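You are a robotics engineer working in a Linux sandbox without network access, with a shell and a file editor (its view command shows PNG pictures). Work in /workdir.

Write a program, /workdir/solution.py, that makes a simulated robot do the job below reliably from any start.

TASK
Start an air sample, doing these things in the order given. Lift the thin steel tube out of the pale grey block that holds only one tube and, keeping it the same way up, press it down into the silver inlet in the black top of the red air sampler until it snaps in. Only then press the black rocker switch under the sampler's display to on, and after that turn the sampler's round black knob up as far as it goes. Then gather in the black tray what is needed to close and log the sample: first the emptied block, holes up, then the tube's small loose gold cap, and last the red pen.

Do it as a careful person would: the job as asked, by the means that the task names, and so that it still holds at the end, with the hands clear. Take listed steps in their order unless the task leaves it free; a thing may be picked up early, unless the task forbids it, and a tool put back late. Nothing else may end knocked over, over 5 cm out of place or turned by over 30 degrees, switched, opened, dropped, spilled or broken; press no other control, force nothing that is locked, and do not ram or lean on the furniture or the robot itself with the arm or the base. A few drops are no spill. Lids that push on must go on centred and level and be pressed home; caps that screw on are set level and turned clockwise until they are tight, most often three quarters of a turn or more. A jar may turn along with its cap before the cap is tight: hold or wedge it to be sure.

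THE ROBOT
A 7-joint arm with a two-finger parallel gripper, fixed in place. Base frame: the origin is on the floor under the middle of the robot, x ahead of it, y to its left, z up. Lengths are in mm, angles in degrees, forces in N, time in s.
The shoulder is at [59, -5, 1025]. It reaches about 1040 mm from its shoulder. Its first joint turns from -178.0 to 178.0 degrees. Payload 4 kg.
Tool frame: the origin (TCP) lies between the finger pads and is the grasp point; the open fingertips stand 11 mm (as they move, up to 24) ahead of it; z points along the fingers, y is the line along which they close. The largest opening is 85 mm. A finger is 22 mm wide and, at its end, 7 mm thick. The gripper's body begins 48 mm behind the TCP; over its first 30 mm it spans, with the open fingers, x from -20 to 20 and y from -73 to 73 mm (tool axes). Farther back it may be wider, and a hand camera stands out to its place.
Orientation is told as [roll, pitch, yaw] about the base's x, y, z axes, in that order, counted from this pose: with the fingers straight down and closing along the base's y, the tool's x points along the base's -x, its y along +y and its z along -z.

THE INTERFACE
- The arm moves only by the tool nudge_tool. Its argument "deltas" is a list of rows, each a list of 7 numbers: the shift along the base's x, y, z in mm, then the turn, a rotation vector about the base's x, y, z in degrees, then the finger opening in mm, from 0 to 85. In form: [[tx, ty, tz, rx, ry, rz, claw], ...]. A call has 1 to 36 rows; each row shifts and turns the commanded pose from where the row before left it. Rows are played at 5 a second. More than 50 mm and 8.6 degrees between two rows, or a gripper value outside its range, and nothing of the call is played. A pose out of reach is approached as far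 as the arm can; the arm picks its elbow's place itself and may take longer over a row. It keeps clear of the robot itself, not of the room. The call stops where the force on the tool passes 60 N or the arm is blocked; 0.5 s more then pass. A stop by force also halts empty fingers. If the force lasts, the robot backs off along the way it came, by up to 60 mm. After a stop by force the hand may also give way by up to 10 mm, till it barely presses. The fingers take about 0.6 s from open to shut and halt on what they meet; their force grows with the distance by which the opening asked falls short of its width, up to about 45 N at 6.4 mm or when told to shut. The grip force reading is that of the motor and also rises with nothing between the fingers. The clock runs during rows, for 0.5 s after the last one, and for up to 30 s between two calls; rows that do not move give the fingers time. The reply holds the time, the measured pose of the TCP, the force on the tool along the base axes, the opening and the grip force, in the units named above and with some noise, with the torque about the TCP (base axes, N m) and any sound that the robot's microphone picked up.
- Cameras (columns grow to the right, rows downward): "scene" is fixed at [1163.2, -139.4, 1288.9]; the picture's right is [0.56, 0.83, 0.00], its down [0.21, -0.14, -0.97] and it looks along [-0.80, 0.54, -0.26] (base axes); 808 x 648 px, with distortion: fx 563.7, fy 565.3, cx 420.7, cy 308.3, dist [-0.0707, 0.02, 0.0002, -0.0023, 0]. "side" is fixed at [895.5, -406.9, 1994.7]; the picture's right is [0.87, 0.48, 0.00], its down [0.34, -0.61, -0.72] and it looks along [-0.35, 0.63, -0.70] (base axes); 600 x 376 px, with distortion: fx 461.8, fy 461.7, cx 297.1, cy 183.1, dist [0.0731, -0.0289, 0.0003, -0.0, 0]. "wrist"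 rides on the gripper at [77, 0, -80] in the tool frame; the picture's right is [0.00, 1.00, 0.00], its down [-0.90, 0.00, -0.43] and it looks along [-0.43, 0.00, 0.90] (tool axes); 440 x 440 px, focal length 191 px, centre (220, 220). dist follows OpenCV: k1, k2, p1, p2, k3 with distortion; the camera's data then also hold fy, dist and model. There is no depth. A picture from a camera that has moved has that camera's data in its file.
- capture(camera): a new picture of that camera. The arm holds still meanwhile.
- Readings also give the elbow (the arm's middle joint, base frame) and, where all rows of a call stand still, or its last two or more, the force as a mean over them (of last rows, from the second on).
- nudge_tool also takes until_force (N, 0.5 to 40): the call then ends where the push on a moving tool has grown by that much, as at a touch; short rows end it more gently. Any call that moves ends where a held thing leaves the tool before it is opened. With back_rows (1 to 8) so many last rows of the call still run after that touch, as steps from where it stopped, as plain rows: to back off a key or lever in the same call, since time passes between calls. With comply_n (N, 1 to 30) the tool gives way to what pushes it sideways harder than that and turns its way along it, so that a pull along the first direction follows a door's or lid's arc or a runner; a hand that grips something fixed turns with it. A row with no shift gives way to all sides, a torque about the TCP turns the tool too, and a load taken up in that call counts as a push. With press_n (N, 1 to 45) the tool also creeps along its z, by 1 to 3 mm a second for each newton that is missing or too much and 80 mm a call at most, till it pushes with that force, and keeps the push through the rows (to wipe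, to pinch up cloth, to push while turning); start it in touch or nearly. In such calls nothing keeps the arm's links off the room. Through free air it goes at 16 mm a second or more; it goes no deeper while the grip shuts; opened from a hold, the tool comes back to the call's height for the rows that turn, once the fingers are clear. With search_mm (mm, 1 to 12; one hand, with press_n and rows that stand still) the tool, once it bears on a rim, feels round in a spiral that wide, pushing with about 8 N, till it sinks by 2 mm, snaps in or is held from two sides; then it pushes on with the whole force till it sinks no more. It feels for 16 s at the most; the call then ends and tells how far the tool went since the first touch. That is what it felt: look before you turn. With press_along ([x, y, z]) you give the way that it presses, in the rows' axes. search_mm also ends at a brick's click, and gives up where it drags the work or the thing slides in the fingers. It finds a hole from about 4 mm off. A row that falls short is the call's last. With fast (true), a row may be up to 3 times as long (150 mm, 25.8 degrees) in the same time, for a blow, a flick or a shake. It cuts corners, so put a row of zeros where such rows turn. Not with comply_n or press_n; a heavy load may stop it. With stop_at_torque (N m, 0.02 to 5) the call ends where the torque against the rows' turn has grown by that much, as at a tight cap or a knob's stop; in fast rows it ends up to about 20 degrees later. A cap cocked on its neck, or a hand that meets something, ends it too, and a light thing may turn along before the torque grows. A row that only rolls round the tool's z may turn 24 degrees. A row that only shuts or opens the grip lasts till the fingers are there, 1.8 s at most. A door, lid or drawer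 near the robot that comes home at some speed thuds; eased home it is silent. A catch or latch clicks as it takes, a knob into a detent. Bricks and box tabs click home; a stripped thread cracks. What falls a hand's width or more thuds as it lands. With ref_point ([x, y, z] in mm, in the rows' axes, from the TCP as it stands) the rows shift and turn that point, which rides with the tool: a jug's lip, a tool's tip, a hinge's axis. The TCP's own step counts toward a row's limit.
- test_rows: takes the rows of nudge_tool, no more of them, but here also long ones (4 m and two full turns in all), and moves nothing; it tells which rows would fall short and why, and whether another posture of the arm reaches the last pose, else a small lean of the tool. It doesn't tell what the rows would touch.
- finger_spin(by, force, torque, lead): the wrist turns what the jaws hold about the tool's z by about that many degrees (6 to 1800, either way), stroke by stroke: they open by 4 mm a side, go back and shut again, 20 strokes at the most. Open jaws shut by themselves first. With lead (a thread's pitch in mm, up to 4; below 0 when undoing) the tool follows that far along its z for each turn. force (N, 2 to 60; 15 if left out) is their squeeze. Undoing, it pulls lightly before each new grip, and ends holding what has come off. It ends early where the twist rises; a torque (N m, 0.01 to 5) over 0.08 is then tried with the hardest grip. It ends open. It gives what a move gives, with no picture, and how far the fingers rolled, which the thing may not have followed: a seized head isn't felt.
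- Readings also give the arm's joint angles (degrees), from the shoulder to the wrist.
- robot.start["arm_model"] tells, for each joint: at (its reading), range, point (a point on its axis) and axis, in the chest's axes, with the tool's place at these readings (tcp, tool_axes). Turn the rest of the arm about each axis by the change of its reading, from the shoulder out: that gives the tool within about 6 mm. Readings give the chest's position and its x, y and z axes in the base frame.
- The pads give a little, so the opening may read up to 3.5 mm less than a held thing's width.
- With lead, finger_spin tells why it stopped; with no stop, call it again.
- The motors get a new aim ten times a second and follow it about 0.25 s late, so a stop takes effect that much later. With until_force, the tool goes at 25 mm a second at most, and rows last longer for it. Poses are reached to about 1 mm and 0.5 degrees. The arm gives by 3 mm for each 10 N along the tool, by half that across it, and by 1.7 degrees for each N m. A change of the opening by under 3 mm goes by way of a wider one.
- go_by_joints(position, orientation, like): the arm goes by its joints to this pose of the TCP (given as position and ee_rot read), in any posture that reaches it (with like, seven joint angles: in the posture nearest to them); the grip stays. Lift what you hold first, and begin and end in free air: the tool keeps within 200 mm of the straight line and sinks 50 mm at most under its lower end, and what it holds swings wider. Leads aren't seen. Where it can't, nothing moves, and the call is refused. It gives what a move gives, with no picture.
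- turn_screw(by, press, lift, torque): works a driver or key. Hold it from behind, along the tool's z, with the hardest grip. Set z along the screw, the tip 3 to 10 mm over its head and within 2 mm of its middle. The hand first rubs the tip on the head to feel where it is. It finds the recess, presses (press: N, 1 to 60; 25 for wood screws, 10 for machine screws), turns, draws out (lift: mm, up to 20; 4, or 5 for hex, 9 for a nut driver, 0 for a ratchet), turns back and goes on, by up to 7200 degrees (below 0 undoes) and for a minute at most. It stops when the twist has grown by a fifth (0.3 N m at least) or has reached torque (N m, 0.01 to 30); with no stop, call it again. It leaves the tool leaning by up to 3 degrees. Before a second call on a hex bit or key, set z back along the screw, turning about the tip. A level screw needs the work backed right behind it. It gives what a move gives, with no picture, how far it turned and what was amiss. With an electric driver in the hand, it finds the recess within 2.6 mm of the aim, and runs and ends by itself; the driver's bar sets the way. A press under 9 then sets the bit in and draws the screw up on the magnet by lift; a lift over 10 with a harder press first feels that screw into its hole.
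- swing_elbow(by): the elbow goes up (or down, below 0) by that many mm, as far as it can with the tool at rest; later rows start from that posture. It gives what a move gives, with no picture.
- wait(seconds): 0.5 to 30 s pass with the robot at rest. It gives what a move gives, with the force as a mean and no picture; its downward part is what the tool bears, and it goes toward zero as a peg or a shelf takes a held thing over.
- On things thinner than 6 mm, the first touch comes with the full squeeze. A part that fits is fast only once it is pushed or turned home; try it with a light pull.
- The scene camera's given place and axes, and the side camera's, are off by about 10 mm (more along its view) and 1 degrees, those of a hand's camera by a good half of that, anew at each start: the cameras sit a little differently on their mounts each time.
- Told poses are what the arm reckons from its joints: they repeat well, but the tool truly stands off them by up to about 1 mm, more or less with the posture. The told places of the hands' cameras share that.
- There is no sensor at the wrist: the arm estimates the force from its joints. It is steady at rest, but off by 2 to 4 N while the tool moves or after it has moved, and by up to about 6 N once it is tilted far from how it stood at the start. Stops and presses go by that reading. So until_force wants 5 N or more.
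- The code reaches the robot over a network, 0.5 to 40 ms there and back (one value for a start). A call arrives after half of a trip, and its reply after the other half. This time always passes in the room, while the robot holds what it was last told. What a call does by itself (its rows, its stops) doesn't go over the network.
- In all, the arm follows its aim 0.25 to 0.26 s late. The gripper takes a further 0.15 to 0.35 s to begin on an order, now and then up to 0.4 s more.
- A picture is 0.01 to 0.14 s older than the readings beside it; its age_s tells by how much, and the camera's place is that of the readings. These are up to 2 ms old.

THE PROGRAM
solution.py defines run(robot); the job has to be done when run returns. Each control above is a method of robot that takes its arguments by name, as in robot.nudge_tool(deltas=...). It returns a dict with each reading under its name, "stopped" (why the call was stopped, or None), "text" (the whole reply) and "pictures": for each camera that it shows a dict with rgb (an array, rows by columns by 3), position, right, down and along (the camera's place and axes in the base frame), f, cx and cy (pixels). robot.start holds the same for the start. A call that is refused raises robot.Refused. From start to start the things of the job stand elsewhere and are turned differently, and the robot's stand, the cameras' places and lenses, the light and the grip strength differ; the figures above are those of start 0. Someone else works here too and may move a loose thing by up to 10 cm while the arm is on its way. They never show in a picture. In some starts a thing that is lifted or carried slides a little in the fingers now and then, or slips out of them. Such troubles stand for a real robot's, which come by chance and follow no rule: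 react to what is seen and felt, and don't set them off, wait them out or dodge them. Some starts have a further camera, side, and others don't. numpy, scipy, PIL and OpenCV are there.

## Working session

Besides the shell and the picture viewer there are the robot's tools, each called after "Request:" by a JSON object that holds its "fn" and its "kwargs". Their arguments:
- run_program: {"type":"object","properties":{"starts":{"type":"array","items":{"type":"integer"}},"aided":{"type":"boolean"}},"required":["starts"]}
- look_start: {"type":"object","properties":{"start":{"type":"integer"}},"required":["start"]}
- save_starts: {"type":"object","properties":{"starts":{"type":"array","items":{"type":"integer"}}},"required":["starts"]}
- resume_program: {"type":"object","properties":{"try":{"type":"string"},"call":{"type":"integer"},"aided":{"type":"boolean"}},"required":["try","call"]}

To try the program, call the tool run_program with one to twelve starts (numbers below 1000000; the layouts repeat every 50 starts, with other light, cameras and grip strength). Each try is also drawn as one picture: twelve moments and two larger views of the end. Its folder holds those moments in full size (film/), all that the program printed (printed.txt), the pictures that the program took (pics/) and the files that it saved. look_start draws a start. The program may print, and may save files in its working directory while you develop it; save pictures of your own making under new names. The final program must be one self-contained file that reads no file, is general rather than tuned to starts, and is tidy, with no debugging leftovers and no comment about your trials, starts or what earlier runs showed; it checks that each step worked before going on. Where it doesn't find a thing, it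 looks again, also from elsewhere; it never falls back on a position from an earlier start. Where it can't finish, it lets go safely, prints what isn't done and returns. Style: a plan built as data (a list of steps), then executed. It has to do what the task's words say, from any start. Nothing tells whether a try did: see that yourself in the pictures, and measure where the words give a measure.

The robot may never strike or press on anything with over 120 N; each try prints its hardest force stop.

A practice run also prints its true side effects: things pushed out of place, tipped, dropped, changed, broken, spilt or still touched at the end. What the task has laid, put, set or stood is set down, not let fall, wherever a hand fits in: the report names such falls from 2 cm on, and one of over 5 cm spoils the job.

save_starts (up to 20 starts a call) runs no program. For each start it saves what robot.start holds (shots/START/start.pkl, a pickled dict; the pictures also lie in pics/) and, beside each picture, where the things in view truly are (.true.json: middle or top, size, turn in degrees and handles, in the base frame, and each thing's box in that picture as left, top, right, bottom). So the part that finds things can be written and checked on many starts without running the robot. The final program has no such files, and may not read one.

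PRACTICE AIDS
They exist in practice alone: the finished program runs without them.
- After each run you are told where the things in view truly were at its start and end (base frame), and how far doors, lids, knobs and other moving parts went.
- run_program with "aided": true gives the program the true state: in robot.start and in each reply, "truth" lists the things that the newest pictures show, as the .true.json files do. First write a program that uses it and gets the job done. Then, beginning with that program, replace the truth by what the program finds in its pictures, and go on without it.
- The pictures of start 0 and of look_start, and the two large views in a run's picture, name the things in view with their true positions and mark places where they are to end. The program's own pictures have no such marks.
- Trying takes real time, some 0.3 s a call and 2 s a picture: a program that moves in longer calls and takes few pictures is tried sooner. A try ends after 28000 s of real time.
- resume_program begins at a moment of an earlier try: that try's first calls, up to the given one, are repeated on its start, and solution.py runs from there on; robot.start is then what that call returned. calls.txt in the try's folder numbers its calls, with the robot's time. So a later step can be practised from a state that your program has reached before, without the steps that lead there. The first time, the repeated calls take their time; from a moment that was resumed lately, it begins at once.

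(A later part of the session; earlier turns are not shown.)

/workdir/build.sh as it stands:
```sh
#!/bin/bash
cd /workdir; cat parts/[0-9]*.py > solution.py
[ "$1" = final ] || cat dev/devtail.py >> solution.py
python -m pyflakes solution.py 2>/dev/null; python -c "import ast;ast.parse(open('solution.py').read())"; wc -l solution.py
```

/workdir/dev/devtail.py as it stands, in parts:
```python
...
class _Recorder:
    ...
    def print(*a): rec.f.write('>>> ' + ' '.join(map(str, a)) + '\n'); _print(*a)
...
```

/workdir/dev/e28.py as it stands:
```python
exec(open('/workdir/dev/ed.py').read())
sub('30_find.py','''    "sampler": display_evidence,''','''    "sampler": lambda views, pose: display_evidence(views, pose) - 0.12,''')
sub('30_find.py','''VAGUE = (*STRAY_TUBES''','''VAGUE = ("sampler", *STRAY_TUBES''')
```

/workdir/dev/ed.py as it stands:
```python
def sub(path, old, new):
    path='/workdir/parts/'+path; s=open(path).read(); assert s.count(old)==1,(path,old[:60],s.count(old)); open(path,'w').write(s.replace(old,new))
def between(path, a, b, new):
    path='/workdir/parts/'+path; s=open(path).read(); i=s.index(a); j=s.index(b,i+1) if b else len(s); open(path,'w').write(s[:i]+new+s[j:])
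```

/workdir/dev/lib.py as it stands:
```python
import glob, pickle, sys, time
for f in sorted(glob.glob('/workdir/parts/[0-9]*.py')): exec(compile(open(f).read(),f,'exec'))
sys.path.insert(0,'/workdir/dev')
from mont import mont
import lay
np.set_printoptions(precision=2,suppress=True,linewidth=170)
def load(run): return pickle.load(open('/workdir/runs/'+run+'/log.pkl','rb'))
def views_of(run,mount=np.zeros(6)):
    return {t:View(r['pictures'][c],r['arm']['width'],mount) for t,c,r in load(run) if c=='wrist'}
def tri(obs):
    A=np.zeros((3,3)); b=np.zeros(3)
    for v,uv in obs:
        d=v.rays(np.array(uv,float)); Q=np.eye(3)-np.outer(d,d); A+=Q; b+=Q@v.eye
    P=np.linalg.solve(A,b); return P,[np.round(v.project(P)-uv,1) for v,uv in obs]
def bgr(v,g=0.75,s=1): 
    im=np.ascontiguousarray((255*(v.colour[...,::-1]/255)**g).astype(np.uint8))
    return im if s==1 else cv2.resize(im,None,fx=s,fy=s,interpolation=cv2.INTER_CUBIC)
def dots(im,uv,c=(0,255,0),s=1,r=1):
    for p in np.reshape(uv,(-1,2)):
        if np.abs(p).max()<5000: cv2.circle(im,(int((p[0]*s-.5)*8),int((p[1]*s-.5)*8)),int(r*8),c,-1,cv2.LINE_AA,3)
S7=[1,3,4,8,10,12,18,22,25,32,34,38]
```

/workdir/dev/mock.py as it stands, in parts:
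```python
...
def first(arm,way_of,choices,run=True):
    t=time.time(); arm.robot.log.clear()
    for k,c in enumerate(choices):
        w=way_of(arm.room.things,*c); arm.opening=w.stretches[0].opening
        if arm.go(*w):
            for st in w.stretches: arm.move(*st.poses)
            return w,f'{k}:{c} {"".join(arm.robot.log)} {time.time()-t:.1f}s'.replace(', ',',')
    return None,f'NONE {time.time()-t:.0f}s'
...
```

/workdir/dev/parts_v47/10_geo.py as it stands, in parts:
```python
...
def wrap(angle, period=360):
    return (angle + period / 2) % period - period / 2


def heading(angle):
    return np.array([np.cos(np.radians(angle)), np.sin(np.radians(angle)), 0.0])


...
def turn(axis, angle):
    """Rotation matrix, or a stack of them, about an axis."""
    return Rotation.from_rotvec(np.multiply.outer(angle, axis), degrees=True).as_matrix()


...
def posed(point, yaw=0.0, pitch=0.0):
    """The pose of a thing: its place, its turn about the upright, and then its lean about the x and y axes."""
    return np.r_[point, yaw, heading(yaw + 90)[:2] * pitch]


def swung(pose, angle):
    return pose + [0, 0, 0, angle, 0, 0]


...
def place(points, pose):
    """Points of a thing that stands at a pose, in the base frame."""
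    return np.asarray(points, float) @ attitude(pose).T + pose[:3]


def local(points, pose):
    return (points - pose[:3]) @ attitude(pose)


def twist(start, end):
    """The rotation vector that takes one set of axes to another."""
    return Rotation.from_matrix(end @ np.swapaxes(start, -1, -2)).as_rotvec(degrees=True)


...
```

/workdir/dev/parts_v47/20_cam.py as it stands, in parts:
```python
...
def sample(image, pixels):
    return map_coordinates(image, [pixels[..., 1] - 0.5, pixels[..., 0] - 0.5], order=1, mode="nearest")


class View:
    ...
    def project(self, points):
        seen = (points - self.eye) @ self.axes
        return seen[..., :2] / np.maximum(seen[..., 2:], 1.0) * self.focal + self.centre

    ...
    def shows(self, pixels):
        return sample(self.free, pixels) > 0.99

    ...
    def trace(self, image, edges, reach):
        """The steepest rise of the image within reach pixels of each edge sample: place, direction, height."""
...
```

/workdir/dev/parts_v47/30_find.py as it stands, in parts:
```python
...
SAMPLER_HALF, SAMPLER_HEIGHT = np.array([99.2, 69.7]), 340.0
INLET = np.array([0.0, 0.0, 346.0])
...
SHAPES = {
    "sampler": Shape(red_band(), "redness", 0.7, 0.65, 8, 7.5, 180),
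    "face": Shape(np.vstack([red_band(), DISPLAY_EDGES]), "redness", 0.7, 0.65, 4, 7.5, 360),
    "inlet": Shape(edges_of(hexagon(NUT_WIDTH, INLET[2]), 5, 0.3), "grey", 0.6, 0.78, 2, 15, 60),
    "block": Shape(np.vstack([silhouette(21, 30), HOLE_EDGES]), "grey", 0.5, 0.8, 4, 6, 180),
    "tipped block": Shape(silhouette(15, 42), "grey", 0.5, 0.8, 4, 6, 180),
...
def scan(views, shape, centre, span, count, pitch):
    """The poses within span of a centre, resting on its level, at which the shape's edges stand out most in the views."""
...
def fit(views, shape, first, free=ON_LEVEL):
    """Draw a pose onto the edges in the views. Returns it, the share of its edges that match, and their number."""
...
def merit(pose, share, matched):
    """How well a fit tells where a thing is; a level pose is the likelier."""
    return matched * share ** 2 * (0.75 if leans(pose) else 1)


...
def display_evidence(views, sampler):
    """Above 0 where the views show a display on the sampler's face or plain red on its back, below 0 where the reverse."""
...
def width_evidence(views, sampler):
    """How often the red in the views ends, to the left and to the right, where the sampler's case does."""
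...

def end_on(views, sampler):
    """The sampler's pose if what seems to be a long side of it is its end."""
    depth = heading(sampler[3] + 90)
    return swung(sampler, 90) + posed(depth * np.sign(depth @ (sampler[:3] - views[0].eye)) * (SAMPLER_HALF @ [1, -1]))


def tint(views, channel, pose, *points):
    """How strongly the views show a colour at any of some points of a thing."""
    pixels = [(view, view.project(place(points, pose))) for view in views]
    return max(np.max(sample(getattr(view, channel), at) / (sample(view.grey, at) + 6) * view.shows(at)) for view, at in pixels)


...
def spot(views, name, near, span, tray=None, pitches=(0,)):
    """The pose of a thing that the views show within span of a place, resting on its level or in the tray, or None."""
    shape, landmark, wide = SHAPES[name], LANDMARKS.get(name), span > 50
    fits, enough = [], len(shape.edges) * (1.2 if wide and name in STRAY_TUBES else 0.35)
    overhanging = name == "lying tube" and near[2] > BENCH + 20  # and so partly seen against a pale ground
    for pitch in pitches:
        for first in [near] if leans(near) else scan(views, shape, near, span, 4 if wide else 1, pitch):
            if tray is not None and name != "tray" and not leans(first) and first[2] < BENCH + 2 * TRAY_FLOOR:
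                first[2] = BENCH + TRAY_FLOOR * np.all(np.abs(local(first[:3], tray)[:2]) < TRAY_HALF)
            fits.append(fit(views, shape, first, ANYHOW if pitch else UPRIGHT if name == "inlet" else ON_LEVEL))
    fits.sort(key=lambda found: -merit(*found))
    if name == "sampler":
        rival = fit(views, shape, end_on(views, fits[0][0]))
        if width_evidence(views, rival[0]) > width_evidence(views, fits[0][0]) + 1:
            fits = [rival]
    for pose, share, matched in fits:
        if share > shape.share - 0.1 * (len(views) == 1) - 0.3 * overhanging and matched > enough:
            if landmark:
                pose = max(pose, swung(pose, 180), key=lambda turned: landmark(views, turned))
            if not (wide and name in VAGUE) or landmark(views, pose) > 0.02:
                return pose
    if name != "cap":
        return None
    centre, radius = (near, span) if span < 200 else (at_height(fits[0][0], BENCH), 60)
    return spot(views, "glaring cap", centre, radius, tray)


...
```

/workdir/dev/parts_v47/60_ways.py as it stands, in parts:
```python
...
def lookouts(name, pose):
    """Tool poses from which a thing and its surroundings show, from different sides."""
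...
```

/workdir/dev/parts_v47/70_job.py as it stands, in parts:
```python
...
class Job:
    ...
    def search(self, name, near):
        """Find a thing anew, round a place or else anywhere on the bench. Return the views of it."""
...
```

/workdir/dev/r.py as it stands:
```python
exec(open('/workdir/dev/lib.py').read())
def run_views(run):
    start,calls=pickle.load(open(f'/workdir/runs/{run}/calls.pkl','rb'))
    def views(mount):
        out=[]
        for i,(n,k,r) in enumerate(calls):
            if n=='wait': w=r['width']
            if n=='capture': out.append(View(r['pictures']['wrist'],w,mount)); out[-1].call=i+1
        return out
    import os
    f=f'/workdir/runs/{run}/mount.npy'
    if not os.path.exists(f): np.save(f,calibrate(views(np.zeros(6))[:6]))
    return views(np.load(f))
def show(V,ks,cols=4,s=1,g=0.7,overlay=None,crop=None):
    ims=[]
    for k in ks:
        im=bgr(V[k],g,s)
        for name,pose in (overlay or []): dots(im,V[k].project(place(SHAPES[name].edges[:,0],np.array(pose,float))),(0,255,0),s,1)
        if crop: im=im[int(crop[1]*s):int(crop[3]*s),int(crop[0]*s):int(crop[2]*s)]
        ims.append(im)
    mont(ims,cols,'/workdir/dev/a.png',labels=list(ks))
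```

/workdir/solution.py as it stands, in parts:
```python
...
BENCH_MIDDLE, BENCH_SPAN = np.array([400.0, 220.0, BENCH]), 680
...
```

```bash
cd /workdir; cat > dev/e29.py <<'E'
exec(open('/workdir/dev/ed.py').read())
between('30_find.py','def end_on(','def tint(','''def crosswise(sampler, along, across):
    """The sampler turned by a right angle, and shifted (by -1, 0 or 1 each way) so that a side or a corner keeps its place."""
    return swung(sampler, 90) + posed(turn(Z, sampler[3]) @ [along, across, 0] * (SAMPLER_HALF @ [1, -1]))


def sampler_fits(views, first):
    """The best fits of the sampler near a first one, which may have taken an end of it for a long side."""
    shape = SHAPES["sampler"]
    fits = [first] + [fit(views, shape, crosswise(first[0], *corner)) for corner in itertools.product((1, -1), repeat=2)]
    best = max(fits, key=lambda found: merit(*found))
    rival = fit(views, shape, crosswise(best[0], 0, -np.sign(local(views[0].eye, best[0])[1])))
    return rival if width_evidence(views, rival[0]) > width_evidence(views, best[0]) + 1 else best


''')
sub('30_find.py','''        rival = fit(views, shape, end_on(views, fits[0][0]))
        if width_evidence(views, rival[0]) > width_evidence(views, fits[0][0]) + 1:
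            fits = [rival]
''','''        fits = [squared_up(views, fits[0])]
''')
sub('30_find.py','''def sampler_fits(views, first):
    """The best fits of the sampler''','''def squared_up(views, first):
    """The best fit of the sampler''')
E
python dev/e29.py; sed -n '/^def crosswise/,/^def tint/p' parts/30_find.py
cat > dev/t91.py <<'E'
exec(open('/workdir/dev/r.py').read())
import re,os
old={}
for f in sorted(glob.glob('/workdir/dev/parts_v47/[0-9]*.py')): exec(compile(open(f).read(),f,'exec'),old)
runs=[os.path.basename(r) for r in sorted(glob.glob('/workdir/runs/04[458]_*')+glob.glob('/workdir/runs/03[89]_*')+glob.glob('/workdir/runs/040_*'))]
rng=np.random.default_rng(0)
part=int(sys.argv[1]); n=bad=0
for run in runs[part::2]:
    tr=open(f'/workdir/runs/{run}/trace.txt').read()
    if 'nut_way' not in tr: continue
    V=run_views(run)
    s=np.r_[eval(re.search(r'sampler=(\[[^]]*\])',tr).group(1))]
    looks=lookouts('sampler',s)
    ks=[k for k,v in enumerate(V) if any(np.linalg.norm(v.tcp-l.at)<60 and np.linalg.norm(twist(v.tool_axes,l.axes))<8 for l in looks) and k>5]
    for a,b in zip(ks,ks[1:]):
        if b!=a+1 or V[b].call-V[a].call>20 or np.linalg.norm(V[a].tcp-V[b].tcp)<50: continue
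        res=[]
        for t in range(3):
            near=s[:3]+np.r_[rng.uniform(-15,15,2),0]
            o=old['spot']([V[a],V[b]],'sampler',near,160); p=spot([V[a],V[b]],'sampler',near,160)
            res.append((o,p))
        f=lambda p:'None' if p is None else str(p[[0,1,3]].round(0))
        allp=[x for r in res for x in r]
        same=all(x is None for x in allp) or all(x is not None and np.abs(x-allp[0])[:2].max()<4 and abs(wrap(x[3]-allp[0][3]))<4 for x in allp if allp[0] is not None) and allp[0] is not None
        n+=1
        if not same: bad+=1; print(run,a,b,'home',f(s),' | '.join(f(o)+' -> '+f(p) for o,p in res),flush=True)
print(n,bad)
E
(timeout 560 python dev/t91.py 0 > /tmp/a0 2>&1 & timeout 560 python dev/t91.py 1 > /tmp/a1 2>&1; wait); cat /tmp/a0 /tmp/a1
```

```text
def crosswise(sampler, along, across):
    """The sampler turned by a right angle, and shifted (by -1, 0 or 1 each way) so that a side or a corner keeps its place."""
    return swung(sampler, 90) + posed(turn(Z, sampler[3]) @ [along, across, 0] * (SAMPLER_HALF @ [1, -1]))


def squared_up(views, first):
    """The best fit of the sampler near a first one, which may have taken an end of it for a long side."""
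    shape = SHAPES["sampler"]
    fits = [first] + [fit(views, shape, crosswise(first[0], *corner)) for corner in itertools.product((1, -1), repeat=2)]
    best = max(fits, key=lambda found: merit(*found))
    rival = fit(views, shape, crosswise(best[0], 0, -np.sign(local(views[0].eye, best[0])[1])))
    return rival if width_evidence(views, rival[0]) > width_evidence(views, best[0]) + 1 else best


def tint(views, channel, pose, *points):
048_start223 8 9 home [465. 674.  76.] [432. 673. 126.] -> [472. 668. 397.] | [432. 673. 126.] -> [472. 668. 397.] | [432. 673. 126.] -> [472. 667. 398.]
048_start223 9 10 home [465. 674.  76.] [472. 668.  38.] -> [472. 668.  38.] | [432. 673. 127.] -> [472. 668. 398.] | [472. 668.  38.] -> [472. 668.  38.]
048_start223 10 11 home [465. 674.  76.] [431. 674. 127.] -> [473. 667. 398.] | [431. 674. 127.] -> [473. 667. 398.] | [431. 674. 127.] -> [473. 667. 398.]
048_start223 22 23 home [465. 674.  76.] [473. 666.  38.] -> [473. 666.  38.] | [432. 672. 126.] -> [472. 667. 397.] | [473. 666.  38.] -> [473. 666.  38.]
66 4
038_start151 8 9 home [518. 660. 199.] None -> None | None -> None | [491. 677. 124.] -> [491. 677. 124.]
038_start151 9 10 home [518. 660. 199.] [530. 665. 214.] -> [530. 665. 214.] | [530. 665. 214.] -> [530. 665. 214.] | None -> None
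040_start181 7 8 home [448. 633. 172.] [448. 634. 172.] -> [448. 634. 172.] | [448. 634. 172.] -> [448. 634. 172.] | None -> None
85 3
```

```bash
cd /workdir; grep -n -E "picture|^==|^--|>>>" runs/038_start151/trace.txt | sed -n 7,22p | cut -c1-150;  grep -n -E "picture|^==|^--|>>>" runs/040_start181/trace.txt | sed -n 7,16p | cut -c1-150; cat > dev/t90.py <<'E'
exec(open('/workdir/dev/r.py').read())
sh=SHAPES['sampler']
rng=np.random.default_rng(1)
for run,ks,true in (('038_start151',[8,9],[530,665,852,214,0,0.]),('038_start151',[9,10],[530,665,852,214,0,0.]),('040_start181',[7,8],[448,634,852,172,0,0.])):
  V=run_views(run); vs=[V[k] for k in ks]; true=np.array(true)
  print(run,ks)
  f=fit(vs,sh,true); print('   true',f[0].round(1)[:4],round(f[1],2),f[2],'merit',round(merit(*f),1),'w',width_evidence(vs,f[0]),'disp',round(display_evidence(vs,f[0]),2))
  for t in range(5):
    near=true[:3]+np.r_[rng.uniform(-15,15,2),0]
    fits=sorted([fit(vs,sh,first) for first in scan(vs,sh,near,160,4,0)],key=lambda f:-merit(*f))
    for f in (fits[0],squared_up(vs,fits[0])): print('     ',f[0].round(1)[:4],round(f[1],2),f[2],'merit',round(merit(*f),1),'w',width_evidence(vs,f[0]),'disp',round(display_evidence(vs,f[0]),2),end='')
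    print()
V=run_views('038_start151'); show(V,range(7,11),cols=4,s=1,overlay=[('sampler',[530,665,852,214,0,0])])
E
python dev/t90.py
```

```text
26:34 picture 5
29:== bring the sampler's controls within reach
31:39 picture 6
48:57 picture 7
58:-- nut_way (np.float64(15.0), 180, 60, array([517.73273905, 659.95930342, 852.        , 199.06429107,
73:81 picture 8
87:96 picture 9
93:103 picture 10
96:-- nut_way (np.float64(24.565381942907266), 180, 55, array([517.73273905, 659.95930342, 852.        , 199.06429107,
107:118 picture 11
112:124 picture 12
114:== press the tube into the inlet
121:132 picture 13
127:139 picture 14
135:-- tube_way (70, 0, 0, 0.5, 0)
136:148 picture 15
26:34 picture 5
29:== bring the sampler's controls within reach
31:39 picture 6
40:49 picture 7
48:-- nut_way (np.float64(30.0), 240, 48, array([448.19859728, 632.72478301, 852.        , 171.67579602,
59:68 picture 8
68:78 picture 9
71:-- nut_way (np.float64(33.39804529845705), 180, 55, array([448.19859728, 632.72478301, 852.        , 171.67579602,
86:96 picture 10
95:106 picture 11
038_start151 [8, 9]
   true [530.9 665.6 852.  213.7] 0.56 38 merit 11.9 w 4 disp 0.6
      [531.  665.8 852.   33.3] 0.54 37 merit 11.0 w 4 disp -0.6      [531.  665.8 852.   33.3] 0.54 37 merit 11.0 w 4 disp -0.6
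      [530.9 665.7 852.   33.4] 0.54 37 merit 11.0 w 4 disp -0.6      [530.9 665.7 852.   33.4] 0.54 37 merit 11.0 w 4 disp -0.6
      [531.  665.8 852.   33.3] 0.54 37 merit 11.0 w 4 disp -0.6      [531.  665.8 852.   33.3] 0.54 37 merit 11.0 w 4 disp -0.6
      [531.  665.8 852.   33.3] 0.54 37 merit 11.0 w 4 disp -0.6      [531.  665.8 852.   33.3] 0.54 37 merit 11.0 w 4 disp -0.6
      [531.  665.8 852.   33.3] 0.54 37 merit 11.0 w 4 disp -0.6      [531.  665.8 852.   33.3] 0.54 37 merit 11.0 w 4 disp -0.6
038_start151 [9, 10]
   true [529.7 664.8 852.  213.7] 0.66 45 merit 19.7 w 4 disp 0.26
      [529.6 664.9 852.   33.7] 0.65 44 merit 18.4 w 4 disp -0.25      [529.6 664.9 852.   33.7] 0.65 44 merit 18.4 w 4 disp -0.25
      [529.7 664.8 852.   33.7] 0.66 45 merit 19.7 w 4 disp -0.25      [529.7 664.8 852.   33.7] 0.66 45 merit 19.7 w 4 disp -0.25
      [529.7 664.8 852.   33.7] 0.66 45 merit 19.7 w 4 disp -0.25      [529.7 664.8 852.   33.7] 0.66 45 merit 19.7 w 4 disp -0.25
      [529.7 664.8 852.   33.7] 0.66 45 merit 19.7 w 4 disp -0.26      [529.7 664.8 852.   33.7] 0.66 45 merit 19.7 w 4 disp -0.26
      [529.6 664.9 852.   33.7] 0.65 44 merit 18.4 w 4 disp -0.25      [529.6 664.9 852.   33.7] 0.65 44 merit 18.4 w 4 disp -0.25
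040_start181 [7, 8]
   true [447.5 633.7 852.  171.8] 0.67 36 merit 16.0 w 4 disp 1.0
      [447.5 633.7 852.   -8.2] 0.67 36 merit 16.0 w 4 disp -1.0      [447.5 633.7 852.   -8.2] 0.67 36 merit 16.0 w 4 disp -1.0
      [442.7 642.1 852.   21. ] 0.65 22 merit 9.2 w 4 disp -0.73      [442.7 642.1 852.   21. ] 0.65 22 merit 9.2 w 4 disp -0.73
      [443.  642.2 852.   21. ] 0.65 22 merit 9.2 w 4 disp -0.73      [443.  642.2 852.   21. ] 0.65 22 merit 9.2 w 4 disp -0.73
      [447.5 633.7 852.   -8.2] 0.67 36 merit 16.0 w 4 disp -1.0      [447.5 633.7 852.   -8.2] 0.67 36 merit 16.0 w 4 disp -1.0
      [439.3 640.8 852.   21. ] 0.71 24 merit 12.0 w 4 disp -0.73      [439.3 640.8 852.   21. ] 0.71 24 merit 12.0 w 4 disp -0.73
```

```bash
cd /workdir; cat > dev/t92.py <<'E'
exec(open('/workdir/dev/r.py').read())
import re,os
def nut_evidence(views, sampler):
    ring=np.array([heading(a) for a in range(0,360,45)])
    points=place(np.vstack([INLET+ring*4, INLET-Z*6+ring*30]),sampler); out=[]
    for view in views:
        px=view.project(points)
        if view.shows(px).all():
            l=np.log(sample(view.grey,px)+6); out.append(np.mean(l[:8])-np.median(l[8:]))
    return out
runs=[os.path.basename(r) for r in sorted(glob.glob('/workdir/runs/04[458]_*')+glob.glob('/workdir/runs/03[89]_*')+glob.glob('/workdir/runs/040_*'))]
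part=int(sys.argv[1])
sh=SHAPES['sampler']
for run in runs[part::2]:
    tr=open(f'/workdir/runs/{run}/trace.txt').read()
    V=run_views(run)
    s=np.r_[eval(re.search(r'sampler=(\[[^]]*\])',tr).group(1))]
    sets=[(list(range(6)),s)]
    looks=lookouts('sampler',s)
    ks=[k for k,v in enumerate(V) if any(np.linalg.norm(v.tcp-l.at)<60 and np.linalg.norm(twist(v.tool_axes,l.axes))<8 for l in looks) and k>5]
    if 'nut_way' in tr:
      for a,b in zip(ks,ks[1:]):
        if b!=a+1 or V[b].call-V[a].call>20 or np.linalg.norm(V[a].tcp-V[b].tcp)<50: continue
        p=spot([V[a],V[b]],'sampler',s[:3],160)
        if p is not None: sets.append(([a,b],p))
    for k,p in sets:
        vs=[V[i] for i in k]
        t=nut_evidence(vs,p)
        w=[np.mean(nut_evidence(vs,crosswise(p,a,b)) or [0]) for a in (-1,0,1) for b in (-1,0,1) if a or b]
        print(run,k if len(k)==2 else 'S',np.round(t,2),'mean',round(np.mean(t or [0]),2),'wrong max',round(max(w),2),flush=True)
E
(timeout 560 python dev/t92.py 0 > /tmp/a0 2>&1 & timeout 560 python dev/t92.py 1 > /tmp/a1 2>&1; wait); cat /tmp/a0 /tmp/a1 > /tmp/a; wc -l /tmp/a; echo lowest true; sort -t' ' -g -k1,1 <(awk '{print $(NF-3), $0}' /tmp/a) | head -14; echo highest wrong;  sort -t' ' -g -k1,1 <(awk '{print $NF, $0}' /tmp/a) | tail -8
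```

```text
199 /tmp/a
lowest true
-0.05 040_start181 [26, 27] [-0.04 -0.05] mean -0.05 wrong max 0.59
-0.04 044_start139 [20, 21] [-0.08 -0.  ] mean -0.04 wrong max 0.16
-0.02 048_start225 [23, 24] [ 0.24 -0.28] mean -0.02 wrong max 0.4
-0.01 044_start139 [22, 23] [-0.12  0.1 ] mean -0.01 wrong max 0.34
-0.01 045_start203 [23, 24] [-0.02 -0.  ] mean -0.01 wrong max 0.4
0.03 038_start155 [28, 29] [0.03 0.03] mean 0.03 wrong max 0.63
0.03 040_start181 [22, 23] [-0.02  0.08] mean 0.03 wrong max 0.16
0.03 044_start138 [115, 116] [0.03 0.04] mean 0.03 wrong max 0.38
0.04 044_start203 [31, 32] [ 0.17 -0.09] mean 0.04 wrong max 0.43
0.05 039_start165 [22, 23] [ 0.13 -0.03] mean 0.05 wrong max 0.42
0.05 048_start215 [21, 22] [0.   0.11] mean 0.05 wrong max 0.29
0.06 044_start204 [21, 22] [0.07 0.04] mean 0.06 wrong max 0.57
0.08 038_start151 [25, 26] [ 0.2  -0.03] mean 0.08 wrong max 0.38
0.09 040_start181 [24, 25] [-0.08  0.25] mean 0.09 wrong max 0.38
highest wrong
0.5 039_start173 [8, 9] [1.03 0.97] mean 1.0 wrong max 0.5
0.51 040_start181 [8, 9] [0.85 0.92] mean 0.88 wrong max 0.51
0.57 044_start204 [21, 22] [0.07 0.04] mean 0.06 wrong max 0.57
0.59 038_start153 [6, 7] [0.88 0.81] mean 0.85 wrong max 0.59
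0.59 040_start181 [26, 27] [-0.04 -0.05] mean -0.05 wrong max 0.59
0.59 045_start205 [21, 22] [0.15 0.13] mean 0.14 wrong max 0.59
0.63 038_start153 [22, 23] [0.24 0.16] mean 0.2 wrong max 0.63
0.63 038_start155 [28, 29] [0.03 0.03] mean 0.03 wrong max 0.63
```

```bash
cd /workdir; cat > dev/t93.py <<'E'
exec(open('/workdir/dev/r.py').read())
import re,os
runs=[os.path.basename(r) for r in sorted(glob.glob('/workdir/runs/04[458]_*')+glob.glob('/workdir/runs/03[89]_*')+glob.glob('/workdir/runs/040_*'))]
part=int(sys.argv[1]); n=0
for run in runs[part::2]:
    tr=open(f'/workdir/runs/{run}/trace.txt').read()
    V=run_views(run)
    s=np.r_[eval(re.search(r'sampler=(\[[^]]*\])',tr).group(1))]
    t=time.time(); p=spot(V[:6],'sampler',BENCH_MIDDLE,BENCH_SPAN); n+=1
    if p is None or np.abs(p-s)[:2].max()>2 or abs(wrap(p[3]-s[3]))>2: print(run,s,p,flush=True)
print(n,time.time()-t)
E
(timeout 560 python dev/t93.py 0 > /tmp/a0 2>&1 & timeout 560 python dev/t93.py 1 > /tmp/a1 2>&1; wait); cat /tmp/a0 /tmp/a1; ./build.sh; python -m pyflakes solution.py; awk 'length>140' solution.py | wc -l
```

```text
36 1.450119972229004
36 1.507352590560913
1794 solution.py
2
python3.13: No module named pyflakes
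```

```bash
cd /workdir; awk 'length>140' parts/*.py; python - <<'E'
import ast,re,glob
src=''.join(open(f).read() for f in sorted(glob.glob('/workdir/parts/[0-9]*.py')))
t=ast.parse(src)
names=set()
for n in ast.walk(t):
    if isinstance(n,(ast.FunctionDef,ast.ClassDef)): names.add(n.name)
for n in t.body:
    if isinstance(n,ast.Assign):
        for x in ast.walk(n):
            if isinstance(x,ast.Name) and isinstance(x.ctx,ast.Store): names.add(x.id)
print([n for n in names if len(re.findall(r'\b'+n+r'\b',src))<2])
E
```

```text
['run']
```

Request:
{"fn": "run_program", "kwargs": {"starts": [253,254,255,260,264,271,273,275,279,281,288,289]}}

```text
start 253: the program ran to its end; ended at 652 s after 329 calls; force stops 0; side effects: none; picture: runs/049_start253/film.png
truly, at the start (base frame, mm): air sampler middle [407.0, 582.0, 1025.0], turned 155.0 degrees; sampler switch middle [491.0, 644.0, 1026.0], turned to -11.0 degrees (shut -11.0, open 11.0); flow knob middle [411.0, 684.0, 1026.0], turned to -0.0 degrees (shut 0.0, open 180.0); tube block middle [28.0, 695.0, 867.0], turned 118.0 degrees; black tray top [460.0, 226.0, 854.0], turned 140.0 degrees; tube cap middle [226.0, 481.0, 858.0], turned -45.0 degrees; pen middle [300.0, 450.0, 857.0], turned -42.0 degrees; black tray middle [460.0, 226.0, 877.0], turned 140.0 degrees
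truly, at the end (base frame, mm): air sampler middle [415.0, 581.0, 1025.0], turned 156.0 degrees; sampler switch middle [498.0, 644.0, 1027.0], turned to 11.0 degrees (shut -11.0, open 11.0); flow knob middle [417.0, 683.0, 1026.0], turned to 180.0 degrees (shut 0.0, open 180.0); tube block middle [440.0, 203.0, 871.0], turned 140.0 degrees; black tray top [460.0, 226.0, 854.0], turned 140.0 degrees; pen middle [485.0, 254.0, 861.0], turned -40.0 degrees
truly, parts that move: sampler switch turns from -11 (shut) to 11 (open) degrees: -11 at the start, -11 to 11 on the way, 11 at the end; flow knob turns from 0 (shut) to 180 (open) degrees: -0 at the start, -0 to 180 on the way, 180 at the end; lab balance tare button slides from 0 (shut) to 2 (open) mm: -0 at the start, -0 to -0 on the way, -0 at the end; lab balance side door slides from 0 (shut) to 108 (open) mm: 0 at the start, 0 to 0 on the way, 0 at the end
The job is done.

start 254: the program ran to its end; ended at 524 s after 267 calls; force stops 0; side effects: none; picture: runs/049_start254/film.png
truly, at the start (base frame, mm): air sampler middle [457.0, 482.0, 1025.0], turned 157.0 degrees; sampler switch middle [539.0, 545.0, 1026.0], turned to -11.0 degrees (shut -11.0, open 11.0); flow knob middle [458.0, 584.0, 1026.0], turned to -0.0 degrees (shut 0.0, open 180.0); tube block middle [218.0, 598.0, 867.0], turned -60.0 degrees; black tray top [569.0, 127.0, 854.0], turned -140.0 degrees; tube cap middle [262.0, 445.0, 858.0], turned -45.0 degrees; pen middle [284.0, 351.0, 857.0], turned 65.0 degrees; black tray middle [569.0, 127.0, 877.0], turned -140.0 degrees
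truly, at the end (base frame, mm): air sampler middle [461.0, 485.0, 1025.0], turned 157.0 degrees; sampler switch middle [543.0, 549.0, 1027.0], turned to 11.0 degrees (shut -11.0, open 11.0); flow knob middle [462.0, 587.0, 1026.0], turned to 180.0 degrees (shut 0.0, open 180.0); tube block middle [522.0, 90.0, 871.0], turned -51.0 degrees; black tray top [569.0, 127.0, 854.0], turned -140.0 degrees; tube cap middle [601.0, 156.0, 862.0], turned -11.0 degrees; pen middle [577.0, 134.0, 861.0], turned -52.0 degrees
truly, parts that move: sampler switch turns from -11 (shut) to 11 (open) degrees: -11 at the start, -11 to 11 on the way, 11 at the end; flow knob turns from 0 (shut) to 180 (open) degrees: -0 at the start, -0 to 180 on the way, 180 at the end; lab balance tare button slides from 0 (shut) to 2 (open) mm: -0 at the start, -0 to -0 on the way, -0 at the end; lab balance side door slides from 0 (shut) to 108 (open) mm: 0 at the start, 0 to 0 on the way, 0 at the end
put the cap in the tray: the way is no longer open
The job is done.

start 255: the program ran to its end; ended at 528 s after 269 calls; force stops 0; side effects: none; picture: runs/049_start255/film.png
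truly, at the start (base frame, mm): air sampler middle [423.0, 631.0, 1025.0], turned -169.0 degrees; sampler switch middle [454.0, 730.0, 1026.0], turned to -11.0 degrees (shut -11.0, open 11.0); flow knob middle [366.0, 716.0, 1026.0], turned to -0.0 degrees (shut 0.0, open 180.0); tube block middle [8.0, 583.0, 867.0], turned -146.0 degrees; black tray top [455.0, 124.0, 854.0], turned -55.0 degrees; tube cap middle [191.0, 445.0, 858.0], turned -45.0 degrees; pen middle [257.0, 288.0, 857.0], turned -69.0 degrees; black tray middle [455.0, 124.0, 877.0], turned -55.0 degrees
truly, at the end (base frame, mm): air sampler middle [425.0, 630.0, 1025.0], turned -166.0 degrees; sampler switch middle [452.0, 731.0, 1027.0], turned to 11.0 degrees (shut -11.0, open 11.0); flow knob middle [363.0, 712.0, 1026.0], turned to 180.0 degrees (shut 0.0, open 180.0); tube block middle [429.0, 102.0, 871.0], turned 126.0 degrees; black tray top [455.0, 124.0, 854.0], turned -55.0 degrees; pen middle [483.0, 145.0, 861.0], turned -54.0 degrees; black tray middle [455.0, 124.0, 877.0], turned -55.0 degrees
truly, parts that move: sampler switch turns from -11 (shut) to 11 (open) degrees: -11 at the start, -11 to 11 on the way, 11 at the end; flow knob turns from 0 (shut) to 180 (open) degrees: -0 at the start, -0 to 180 on the way, 180 at the end; lab balance tare button slides from 0 (shut) to 2 (open) mm: -0 at the start, -0 to -0 on the way, -0 at the end; lab balance side door slides from 0 (shut) to 108 (open) mm: 0 at the start, 0 to 0 on the way, 0 at the end
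The job is done.

start 260: the program ran to its end; ended at 712 s after 381 calls; force stops 0; side effects: none; picture: runs/049_start260/film.png
truly, at the start (base frame, mm): air sampler middle [336.0, 626.0, 1025.0], turned 110.0 degrees; sampler switch middle [438.0, 610.0, 1026.0], turned to -11.0 degrees (shut -11.0, open 11.0); flow knob middle [411.0, 696.0, 1026.0], turned to -0.0 degrees (shut 0.0, open 180.0); tube block middle [69.0, 769.0, 867.0], turned 15.0 degrees; black tray top [475.0, 202.0, 854.0], turned -144.0 degrees; tube cap middle [226.0, 481.0, 858.0], turned -45.0 degrees; pen middle [410.0, 376.0, 857.0], turned -162.0 degrees; black tray middle [475.0, 202.0, 877.0], turned -144.0 degrees
truly, at the end (base frame, mm): air sampler middle [339.0, 626.0, 1025.0], turned 109.0 degrees; sampler switch middle [442.0, 608.0, 1027.0], turned to 11.0 degrees (shut -11.0, open 11.0); flow knob middle [415.0, 694.0, 1026.0], turned to 180.0 degrees (shut 0.0, open 180.0); tube block middle [432.0, 170.0, 871.0], turned -54.0 degrees; black tray top [475.0, 202.0, 854.0], turned -144.0 degrees; tube cap middle [550.0, 253.0, 862.0], turned -54.0 degrees; pen middle [489.0, 211.0, 861.0], turned 126.0 degrees
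truly, parts that move: sampler switch turns from -11 (shut) to 11 (open) degrees: -11 at the start, -11 to 11 on the way, 11 at the end; flow knob turns from 0 (shut) to 180 (open) degrees: -0 at the start, -0 to 180 on the way, 180 at the end; lab balance tare button slides from 0 (shut) to 2 (open) mm: -0 at the start, -0 to -0 on the way, -0 at the end; right toolbox latch turns from 0 (shut) to 100 (open) degrees: -0 at the start, -0 to -0 on the way, -0 at the end; lab balance side door slides from 0 (shut) to 108 (open) mm: 0 at the start, 0 to 0 on the way, 0 at the end
put the block in the tray: stopped in row 7: the held thing left the tool; the commanded pose is now the measured one
put the pen in the tray: the pen is not where it was
The job is done.

start 264: the program ran to its end; ended at 496 s after 268 calls; force stops 0; side effects: none; picture: runs/049_start264/film.png
truly, at the start (base frame, mm): air sampler middle [394.0, 484.0, 1025.0], turned 124.0 degrees; sampler switch middle [498.0, 494.0, 1026.0], turned to -11.0 degrees (shut -11.0, open 11.0); flow knob middle [449.0, 570.0, 1026.0], turned to -0.0 degrees (shut 0.0, open 180.0); tube block middle [85.0, 663.0, 867.0], turned 17.0 degrees; black tray top [542.0, 99.0, 854.0], turned 147.0 degrees; tube cap middle [191.0, 445.0, 858.0], turned -45.0 degrees; pen middle [234.0, 329.0, 857.0], turned 108.0 degrees; black tray middle [542.0, 99.0, 877.0], turned 147.0 degrees
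truly, at the end (base frame, mm): air sampler middle [401.0, 483.0, 1025.0], turned 124.0 degrees; sampler switch middle [504.0, 493.0, 1027.0], turned to 11.0 degrees (shut -11.0, open 11.0); flow knob middle [456.0, 569.0, 1026.0], turned to 179.9 degrees (shut 0.0, open 180.0); tube block middle [524.0, 71.0, 871.0], turned 147.0 degrees; black tray top [542.0, 99.0, 854.0], turned 147.0 degrees; tube cap middle [465.0, 147.0, 862.0], turned -132.0 degrees; pen middle [561.0, 131.0, 861.0], turned 147.0 degrees
truly, parts that move: sampler switch turns from -11 (shut) to 11 (open) degrees: -11 at the start, -11 to 11 on the way, 11 at the end; flow knob turns from 0 (shut) to 180 (open) degrees: -0 at the start, -0 to 179.9 on the way, 179.9 at the end; lab balance side door slides from 0 (shut) to 108 (open) mm: 0 at the start, 0 to 0 on the way, 0 at the end; lab balance tare button slides from 0 (shut) to 2 (open) mm: -0 at the start, -0 to -0 on the way, -0 at the end
press the tube into the inlet: the way is no longer open
The job is done.

start 271: the program ran to its end; ended at 665 s after 343 calls; force stops 0; side effects: none; picture: runs/049_start271/film.png
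truly, at the start (base frame, mm): air sampler middle [381.0, 632.0, 1025.0], turned 101.0 degrees; sampler switch middle [480.0, 601.0, 1026.0], turned to -11.0 degrees (shut -11.0, open 11.0); flow knob middle [465.0, 690.0, 1026.0], turned to -0.0 degrees (shut 0.0, open 180.0); tube block middle [27.0, 689.0, 867.0], turned 17.0 degrees; black tray top [640.0, 136.0, 854.0], turned -141.0 degrees; tube cap middle [226.0, 481.0, 858.0], turned -45.0 degrees; pen middle [334.0, 264.0, 857.0], turned 21.0 degrees; black tray middle [640.0, 136.0, 877.0], turned -141.0 degrees
truly, at the end (base frame, mm): air sampler middle [385.0, 634.0, 1025.0], turned 101.0 degrees; sampler switch middle [484.0, 601.0, 1027.0], turned to 11.0 degrees (shut -11.0, open 11.0); flow knob middle [470.0, 690.0, 1026.0], turned to 179.9 degrees (shut 0.0, open 180.0); tube block middle [684.0, 173.0, 871.0], turned -51.0 degrees; black tray top [639.0, 137.0, 854.0], turned -141.0 degrees; tube cap middle [571.0, 81.0, 862.0], turned -47.0 degrees; pen middle [626.0, 125.0, 861.0], turned -51.0 degrees
truly, parts that move: sampler switch turns from -11 (shut) to 11 (open) degrees: -11 at the start, -11 to 11 on the way, 11 at the end; flow knob turns from 0 (shut) to 180 (open) degrees: -0 at the start, -0 to 180 on the way, 179.9 at the end; lab balance tare button slides from 0 (shut) to 2 (open) mm: -0 at the start, -0 to -0 on the way, -0 at the end; lab balance side door slides from 0 (shut) to 108 (open) mm: 0 at the start, 0 to 0 on the way, 0 at the end
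press the tube into the inlet: stopped in row 20: the held thing left the tool; the commanded pose is now the measured one
turn the knob up: stopped in row 13: the held thing left the tool; the commanded pose is now the measured one
The job is done.

start 273: the program ran to its end; ended at 503 s after 262 calls; force stops 0; side effects: none; picture: runs/049_start273/film.png
truly, at the start (base frame, mm): air sampler middle [450.0, 676.0, 1025.0], turned 76.0 degrees; sampler switch middle [526.0, 605.0, 1026.0], turned to -11.0 degrees (shut -11.0, open 11.0); flow knob middle [551.0, 691.0, 1026.0], turned to -0.0 degrees (shut 0.0, open 180.0); tube block middle [150.0, 680.0, 867.0], turned -115.0 degrees; black tray top [523.0, 223.0, 854.0], turned 125.0 degrees; tube cap middle [262.0, 516.0, 858.0], turned -45.0 degrees; pen middle [300.0, 417.0, 857.0], turned 178.0 degrees; black tray middle [523.0, 223.0, 877.0], turned 125.0 degrees
truly, at the end (base frame, mm): air sampler middle [450.0, 680.0, 1025.0], turned 75.0 degrees; sampler switch middle [526.0, 608.0, 1027.0], turned to 11.0 degrees (shut -11.0, open 11.0); flow knob middle [551.0, 694.0, 1026.0], turned to 180.0 degrees (shut 0.0, open 180.0); tube block middle [494.0, 203.0, 871.0], turned -55.0 degrees; black tray top [524.0, 221.0, 854.0], turned 125.0 degrees; tube cap middle [574.0, 147.0, 862.0], turned -63.0 degrees; pen middle [553.0, 243.0, 861.0], turned 125.0 degrees
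truly, parts that move: sampler switch turns from -11 (shut) to 11 (open) degrees: -11 at the start, -11 to 11 on the way, 11 at the end; flow knob turns from 0 (shut) to 180 (open) degrees: -0 at the start, -0 to 180 on the way, 180 at the end; lab balance tare button slides from 0 (shut) to 2 (open) mm: -0 at the start, -0 to -0 on the way, -0 at the end; lab balance side door slides from 0 (shut) to 108 (open) mm: 0 at the start, 0 to 0 on the way, 0 at the end
The job is done.

start 275: the program ran to its end; ended at 632 s after 315 calls; force stops 0; side effects: none; picture: runs/049_start275/film.png
truly, at the start (base frame, mm): air sampler middle [656.0, 150.0, 1025.0], turned 93.0 degrees; sampler switch middle [749.0, 105.0, 1026.0], turned to -11.0 degrees (shut -11.0, open 11.0); flow knob middle [748.0, 195.0, 1026.0], turned to -0.0 degrees (shut 0.0, open 180.0); tube block middle [436.0, 444.0, 867.0], turned 18.0 degrees; black tray top [425.0, -228.0, 854.0], turned -58.0 degrees; tube cap middle [450.0, 180.0, 858.0], turned -90.0 degrees; pen middle [444.0, 58.0, 857.0], turned -119.0 degrees; black tray middle [425.0, -228.0, 877.0], turned -58.0 degrees; petri dish middle [640.0, -140.0, 859.0], turned -90.0 degrees; ink pad middle [820.0, -80.0, 860.0], turned -90.0 degrees
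truly, at the end (base frame, mm): air sampler middle [641.0, 144.0, 1025.0], turned 92.0 degrees; sampler switch middle [734.0, 97.0, 1027.0], turned to 11.0 degrees (shut -11.0, open 11.0); flow knob middle [733.0, 187.0, 1026.0], turned to 179.9 degrees (shut 0.0, open 180.0); tube block middle [396.0, -244.0, 871.0], turned -59.0 degrees; black tray top [425.0, -228.0, 854.0], turned -58.0 degrees; tube cap middle [378.0, -149.0, 862.0], turned -151.0 degrees; pen middle [460.0, -207.0, 861.0], turned 122.0 degrees; sorbent tube middle [656.0, 145.0, 1246.0], turned 98.0 degrees
truly, parts that move: sampler switch turns from -11 (shut) to 11 (open) degrees: -11 at the start, -11 to 11 on the way, 11 at the end; flow knob turns from 0 (shut) to 180 (open) degrees: -0 at the start, -0 to 179.9 on the way, 179.9 at the end; record drawer slides from 0 (shut) to 360 (open) mm: 0 at the start, 0 to 0 on the way, 0 at the end; sample drawer slides from 0 (shut) to 360 (open) mm: 0 at the start, 0 to 0 on the way, 0 at the end; lab balance side door slides from 0 (shut) to 108 (open) mm: 0 at the start, 0 to 0 on the way, 0 at the end
bring the sampler's controls within reach: stopped in row 15: the held thing left the tool; the commanded pose is now the measured one
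put the block in the tray: the block is not where it was
The job is done.

start 279: the program ran to its end; ended at 517 s after 291 calls; force stops 0; side effects: none; picture: runs/049_start279/film.png
truly, at the start (base frame, mm): air sampler middle [362.0, 568.0, 1025.0], turned 115.0 degrees; sampler switch middle [465.0, 561.0, 1026.0], turned to -11.0 degrees (shut -11.0, open 11.0); flow knob middle [430.0, 644.0, 1026.0], turned to -0.0 degrees (shut 0.0, open 180.0); tube block middle [75.0, 659.0, 867.0], turned -16.0 degrees; black tray top [537.0, 112.0, 854.0], turned -49.0 degrees; tube cap middle [191.0, 445.0, 858.0], turned -45.0 degrees; pen middle [417.0, 303.0, 857.0], turned -123.0 degrees; black tray middle [537.0, 112.0, 877.0], turned -49.0 degrees
truly, at the end (base frame, mm): air sampler middle [362.0, 572.0, 1025.0], turned 114.0 degrees; sampler switch middle [466.0, 564.0, 1027.0], turned to 11.0 degrees (shut -11.0, open 11.0); flow knob middle [432.0, 647.0, 1026.0], turned to 180.0 degrees (shut 0.0, open 180.0); tube block middle [512.0, 92.0, 871.0], turned -49.0 degrees; black tray top [537.0, 112.0, 854.0], turned -49.0 degrees; tube cap middle [478.0, 178.0, 862.0], turned -49.0 degrees; pen middle [566.0, 140.0, 861.0], turned 131.0 degrees
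truly, parts that move: sampler switch turns from -11 (shut) to 11 (open) degrees: -11 at the start, -11 to 11 on the way, 11 at the end; flow knob turns from 0 (shut) to 180 (open) degrees: -0 at the start, -0 to 180 on the way, 180 at the end; lab balance side door slides from 0 (shut) to 108 (open) mm: 0 at the start, 0 to 0 on the way, 0 at the end; lab balance tare button slides from 0 (shut) to 2 (open) mm: -0 at the start, -0 to -0 on the way, -0 at the end
put the block in the tray: the hand met something
put the block in the tray: stopped in row 7: the held thing left the tool; the commanded pose is now the measured one
put the cap in the tray: stopped in row 14: the held thing left the tool; the commanded pose is now the measured one
The job is done.

start 281: the program ran to its end; ended at 630 s after 315 calls; force stops 0; side effects: none; picture: runs/049_start281/film.png
truly, at the start (base frame, mm): air sampler middle [445.0, 618.0, 1025.0], turned 172.0 degrees; sampler switch middle [507.0, 702.0, 1026.0], turned to -11.0 degrees (shut -11.0, open 11.0); flow knob middle [418.0, 717.0, 1026.0], turned to -0.0 degrees (shut 0.0, open 180.0); tube block middle [65.0, 697.0, 867.0], turned 23.0 degrees; black tray top [602.0, 161.0, 854.0], turned 43.0 degrees; tube cap middle [226.0, 481.0, 858.0], turned -45.0 degrees; pen middle [304.0, 457.0, 857.0], turned 74.0 degrees; black tray middle [602.0, 161.0, 877.0], turned 43.0 degrees
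truly, at the end (base frame, mm): air sampler middle [453.0, 613.0, 1025.0], turned 174.0 degrees; sampler switch middle [513.0, 698.0, 1027.0], turned to 11.0 degrees (shut -11.0, open 11.0); flow knob middle [423.0, 711.0, 1026.0], turned to 179.9 degrees (shut 0.0, open 180.0); tube block middle [646.0, 201.0, 871.0], turned -47.0 degrees; black tray top [602.0, 161.0, 854.0], turned 43.0 degrees; tube cap middle [536.0, 99.0, 862.0], turned -38.0 degrees; pen middle [593.0, 151.0, 861.0], turned 133.0 degrees
truly, parts that move: sampler switch turns from -11 (shut) to 11 (open) degrees: -11 at the start, -11 to 11 on the way, 11 at the end; flow knob turns from 0 (shut) to 180 (open) degrees: -0 at the start, -0 to 179.9 on the way, 179.9 at the end; lab balance side door slides from 0 (shut) to 108 (open) mm: 0 at the start, 0 to 0 on the way, 0 at the end
The job is done.

start 288: the program ran to its end; ended at 475 s after 243 calls; force stops 0; side effects: none; picture: runs/049_start288/film.png
truly, at the start (base frame, mm): air sampler middle [727.0, 164.0, 1025.0], turned 63.0 degrees; sampler switch middle [786.0, 78.0, 1026.0], turned to -11.0 degrees (shut -11.0, open 11.0); flow knob middle [829.0, 157.0, 1026.0], turned to -0.0 degrees (shut 0.0, open 180.0); tube block middle [465.0, 547.0, 867.0], turned 15.0 degrees; black tray top [448.0, -192.0, 854.0], turned -69.0 degrees; tube cap middle [450.0, 180.0, 858.0], turned -90.0 degrees; pen middle [409.0, 91.0, 857.0], turned 114.0 degrees; black tray middle [448.0, -192.0, 877.0], turned -69.0 degrees; petri dish middle [640.0, -140.0, 859.0], turned -90.0 degrees; ink pad middle [820.0, -80.0, 860.0], turned -90.0 degrees
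truly, at the end (base frame, mm): air sampler middle [729.0, 164.0, 1025.0], turned 62.0 degrees; sampler switch middle [787.0, 77.0, 1027.0], turned to 11.0 degrees (shut -11.0, open 11.0); flow knob middle [831.0, 156.0, 1026.0], turned to 180.0 degrees (shut 0.0, open 180.0); tube block middle [417.0, -202.0, 871.0], turned -69.0 degrees; black tray top [448.0, -192.0, 854.0], turned -69.0 degrees; tube cap middle [413.0, -109.0, 862.0], turned -99.0 degrees; pen middle [483.0, -177.0, 861.0], turned 112.0 degrees; sorbent tube middle [742.0, 157.0, 1246.0], turned 55.0 degrees
truly, parts that move: sampler switch turns from -11 (shut) to 11 (open) degrees: -11 at the start, -11 to 11 on the way, 11 at the end; flow knob turns from 0 (shut) to 180 (open) degrees: -0 at the start, -0 to 180 on the way, 180 at the end; record drawer slides from 0 (shut) to 360 (open) mm: 0 at the start, 0 to 0 on the way, 0 at the end; lab balance tare button slides from 0 (shut) to 2 (open) mm: -0 at the start, -0 to -0 on the way, -0 at the end; lab balance side door slides from 0 (shut) to 108 (open) mm: 0 at the start, 0 to 0 on the way, 0 at the end; right toolbox latch turns from 0 (shut) to 100 (open) degrees: -0 at the start, -0 to -0 on the way, -0 at the end
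put the block in the tray: the block is not where it was
The job is done.

start 289: the program ran to its end; ended at 495 s after 260 calls; force stops 0; side effects: none; picture: runs/049_start289/film.png
truly, at the start (base frame, mm): air sampler middle [780.0, 177.0, 1025.0], turned 166.0 degrees; sampler switch middle [851.0, 253.0, 1026.0], turned to -11.0 degrees (shut -11.0, open 11.0); flow knob middle [764.0, 278.0, 1026.0], turned to -0.0 degrees (shut 0.0, open 180.0); tube block middle [526.0, 504.0, 867.0], turned 15.0 degrees; black tray top [478.0, -136.0, 854.0], turned 9.0 degrees; tube cap middle [500.0, 180.0, 858.0], turned -90.0 degrees; pen middle [540.0, 61.0, 857.0], turned -176.0 degrees; black tray middle [478.0, -136.0, 877.0], turned 9.0 degrees; petri dish middle [690.0, -140.0, 859.0], turned -90.0 degrees
truly, at the end (base frame, mm): air sampler middle [774.0, 178.0, 1025.0], turned 166.0 degrees; sampler switch middle [845.0, 255.0, 1027.0], turned to 11.0 degrees (shut -11.0, open 11.0); flow knob middle [758.0, 279.0, 1026.0], turned to 179.8 degrees (shut 0.0, open 180.0); tube block middle [537.0, -125.0, 871.0], turned -81.0 degrees; black tray top [478.0, -136.0, 854.0], turned 9.0 degrees; tube cap middle [388.0, -150.0, 862.0], turned -79.0 degrees; pen middle [465.0, -137.0, 861.0], turned 99.0 degrees; black tray middle [478.0, -136.0, 877.0], turned 9.0 degrees
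truly, parts that move: sampler switch turns from -11 (shut) to 11 (open) degrees: -11 at the start, -11 to 11 on the way, 11 at the end; flow knob turns from 0 (shut) to 180 (open) degrees: -0 at the start, -0 to 180 on the way, 179.8 at the end; lab balance tare button slides from 0 (shut) to 2 (open) mm: -0 at the start, -0 to -0 on the way, -0 at the end
put the pen in the tray: the pen is not where it was
The job is done.
```

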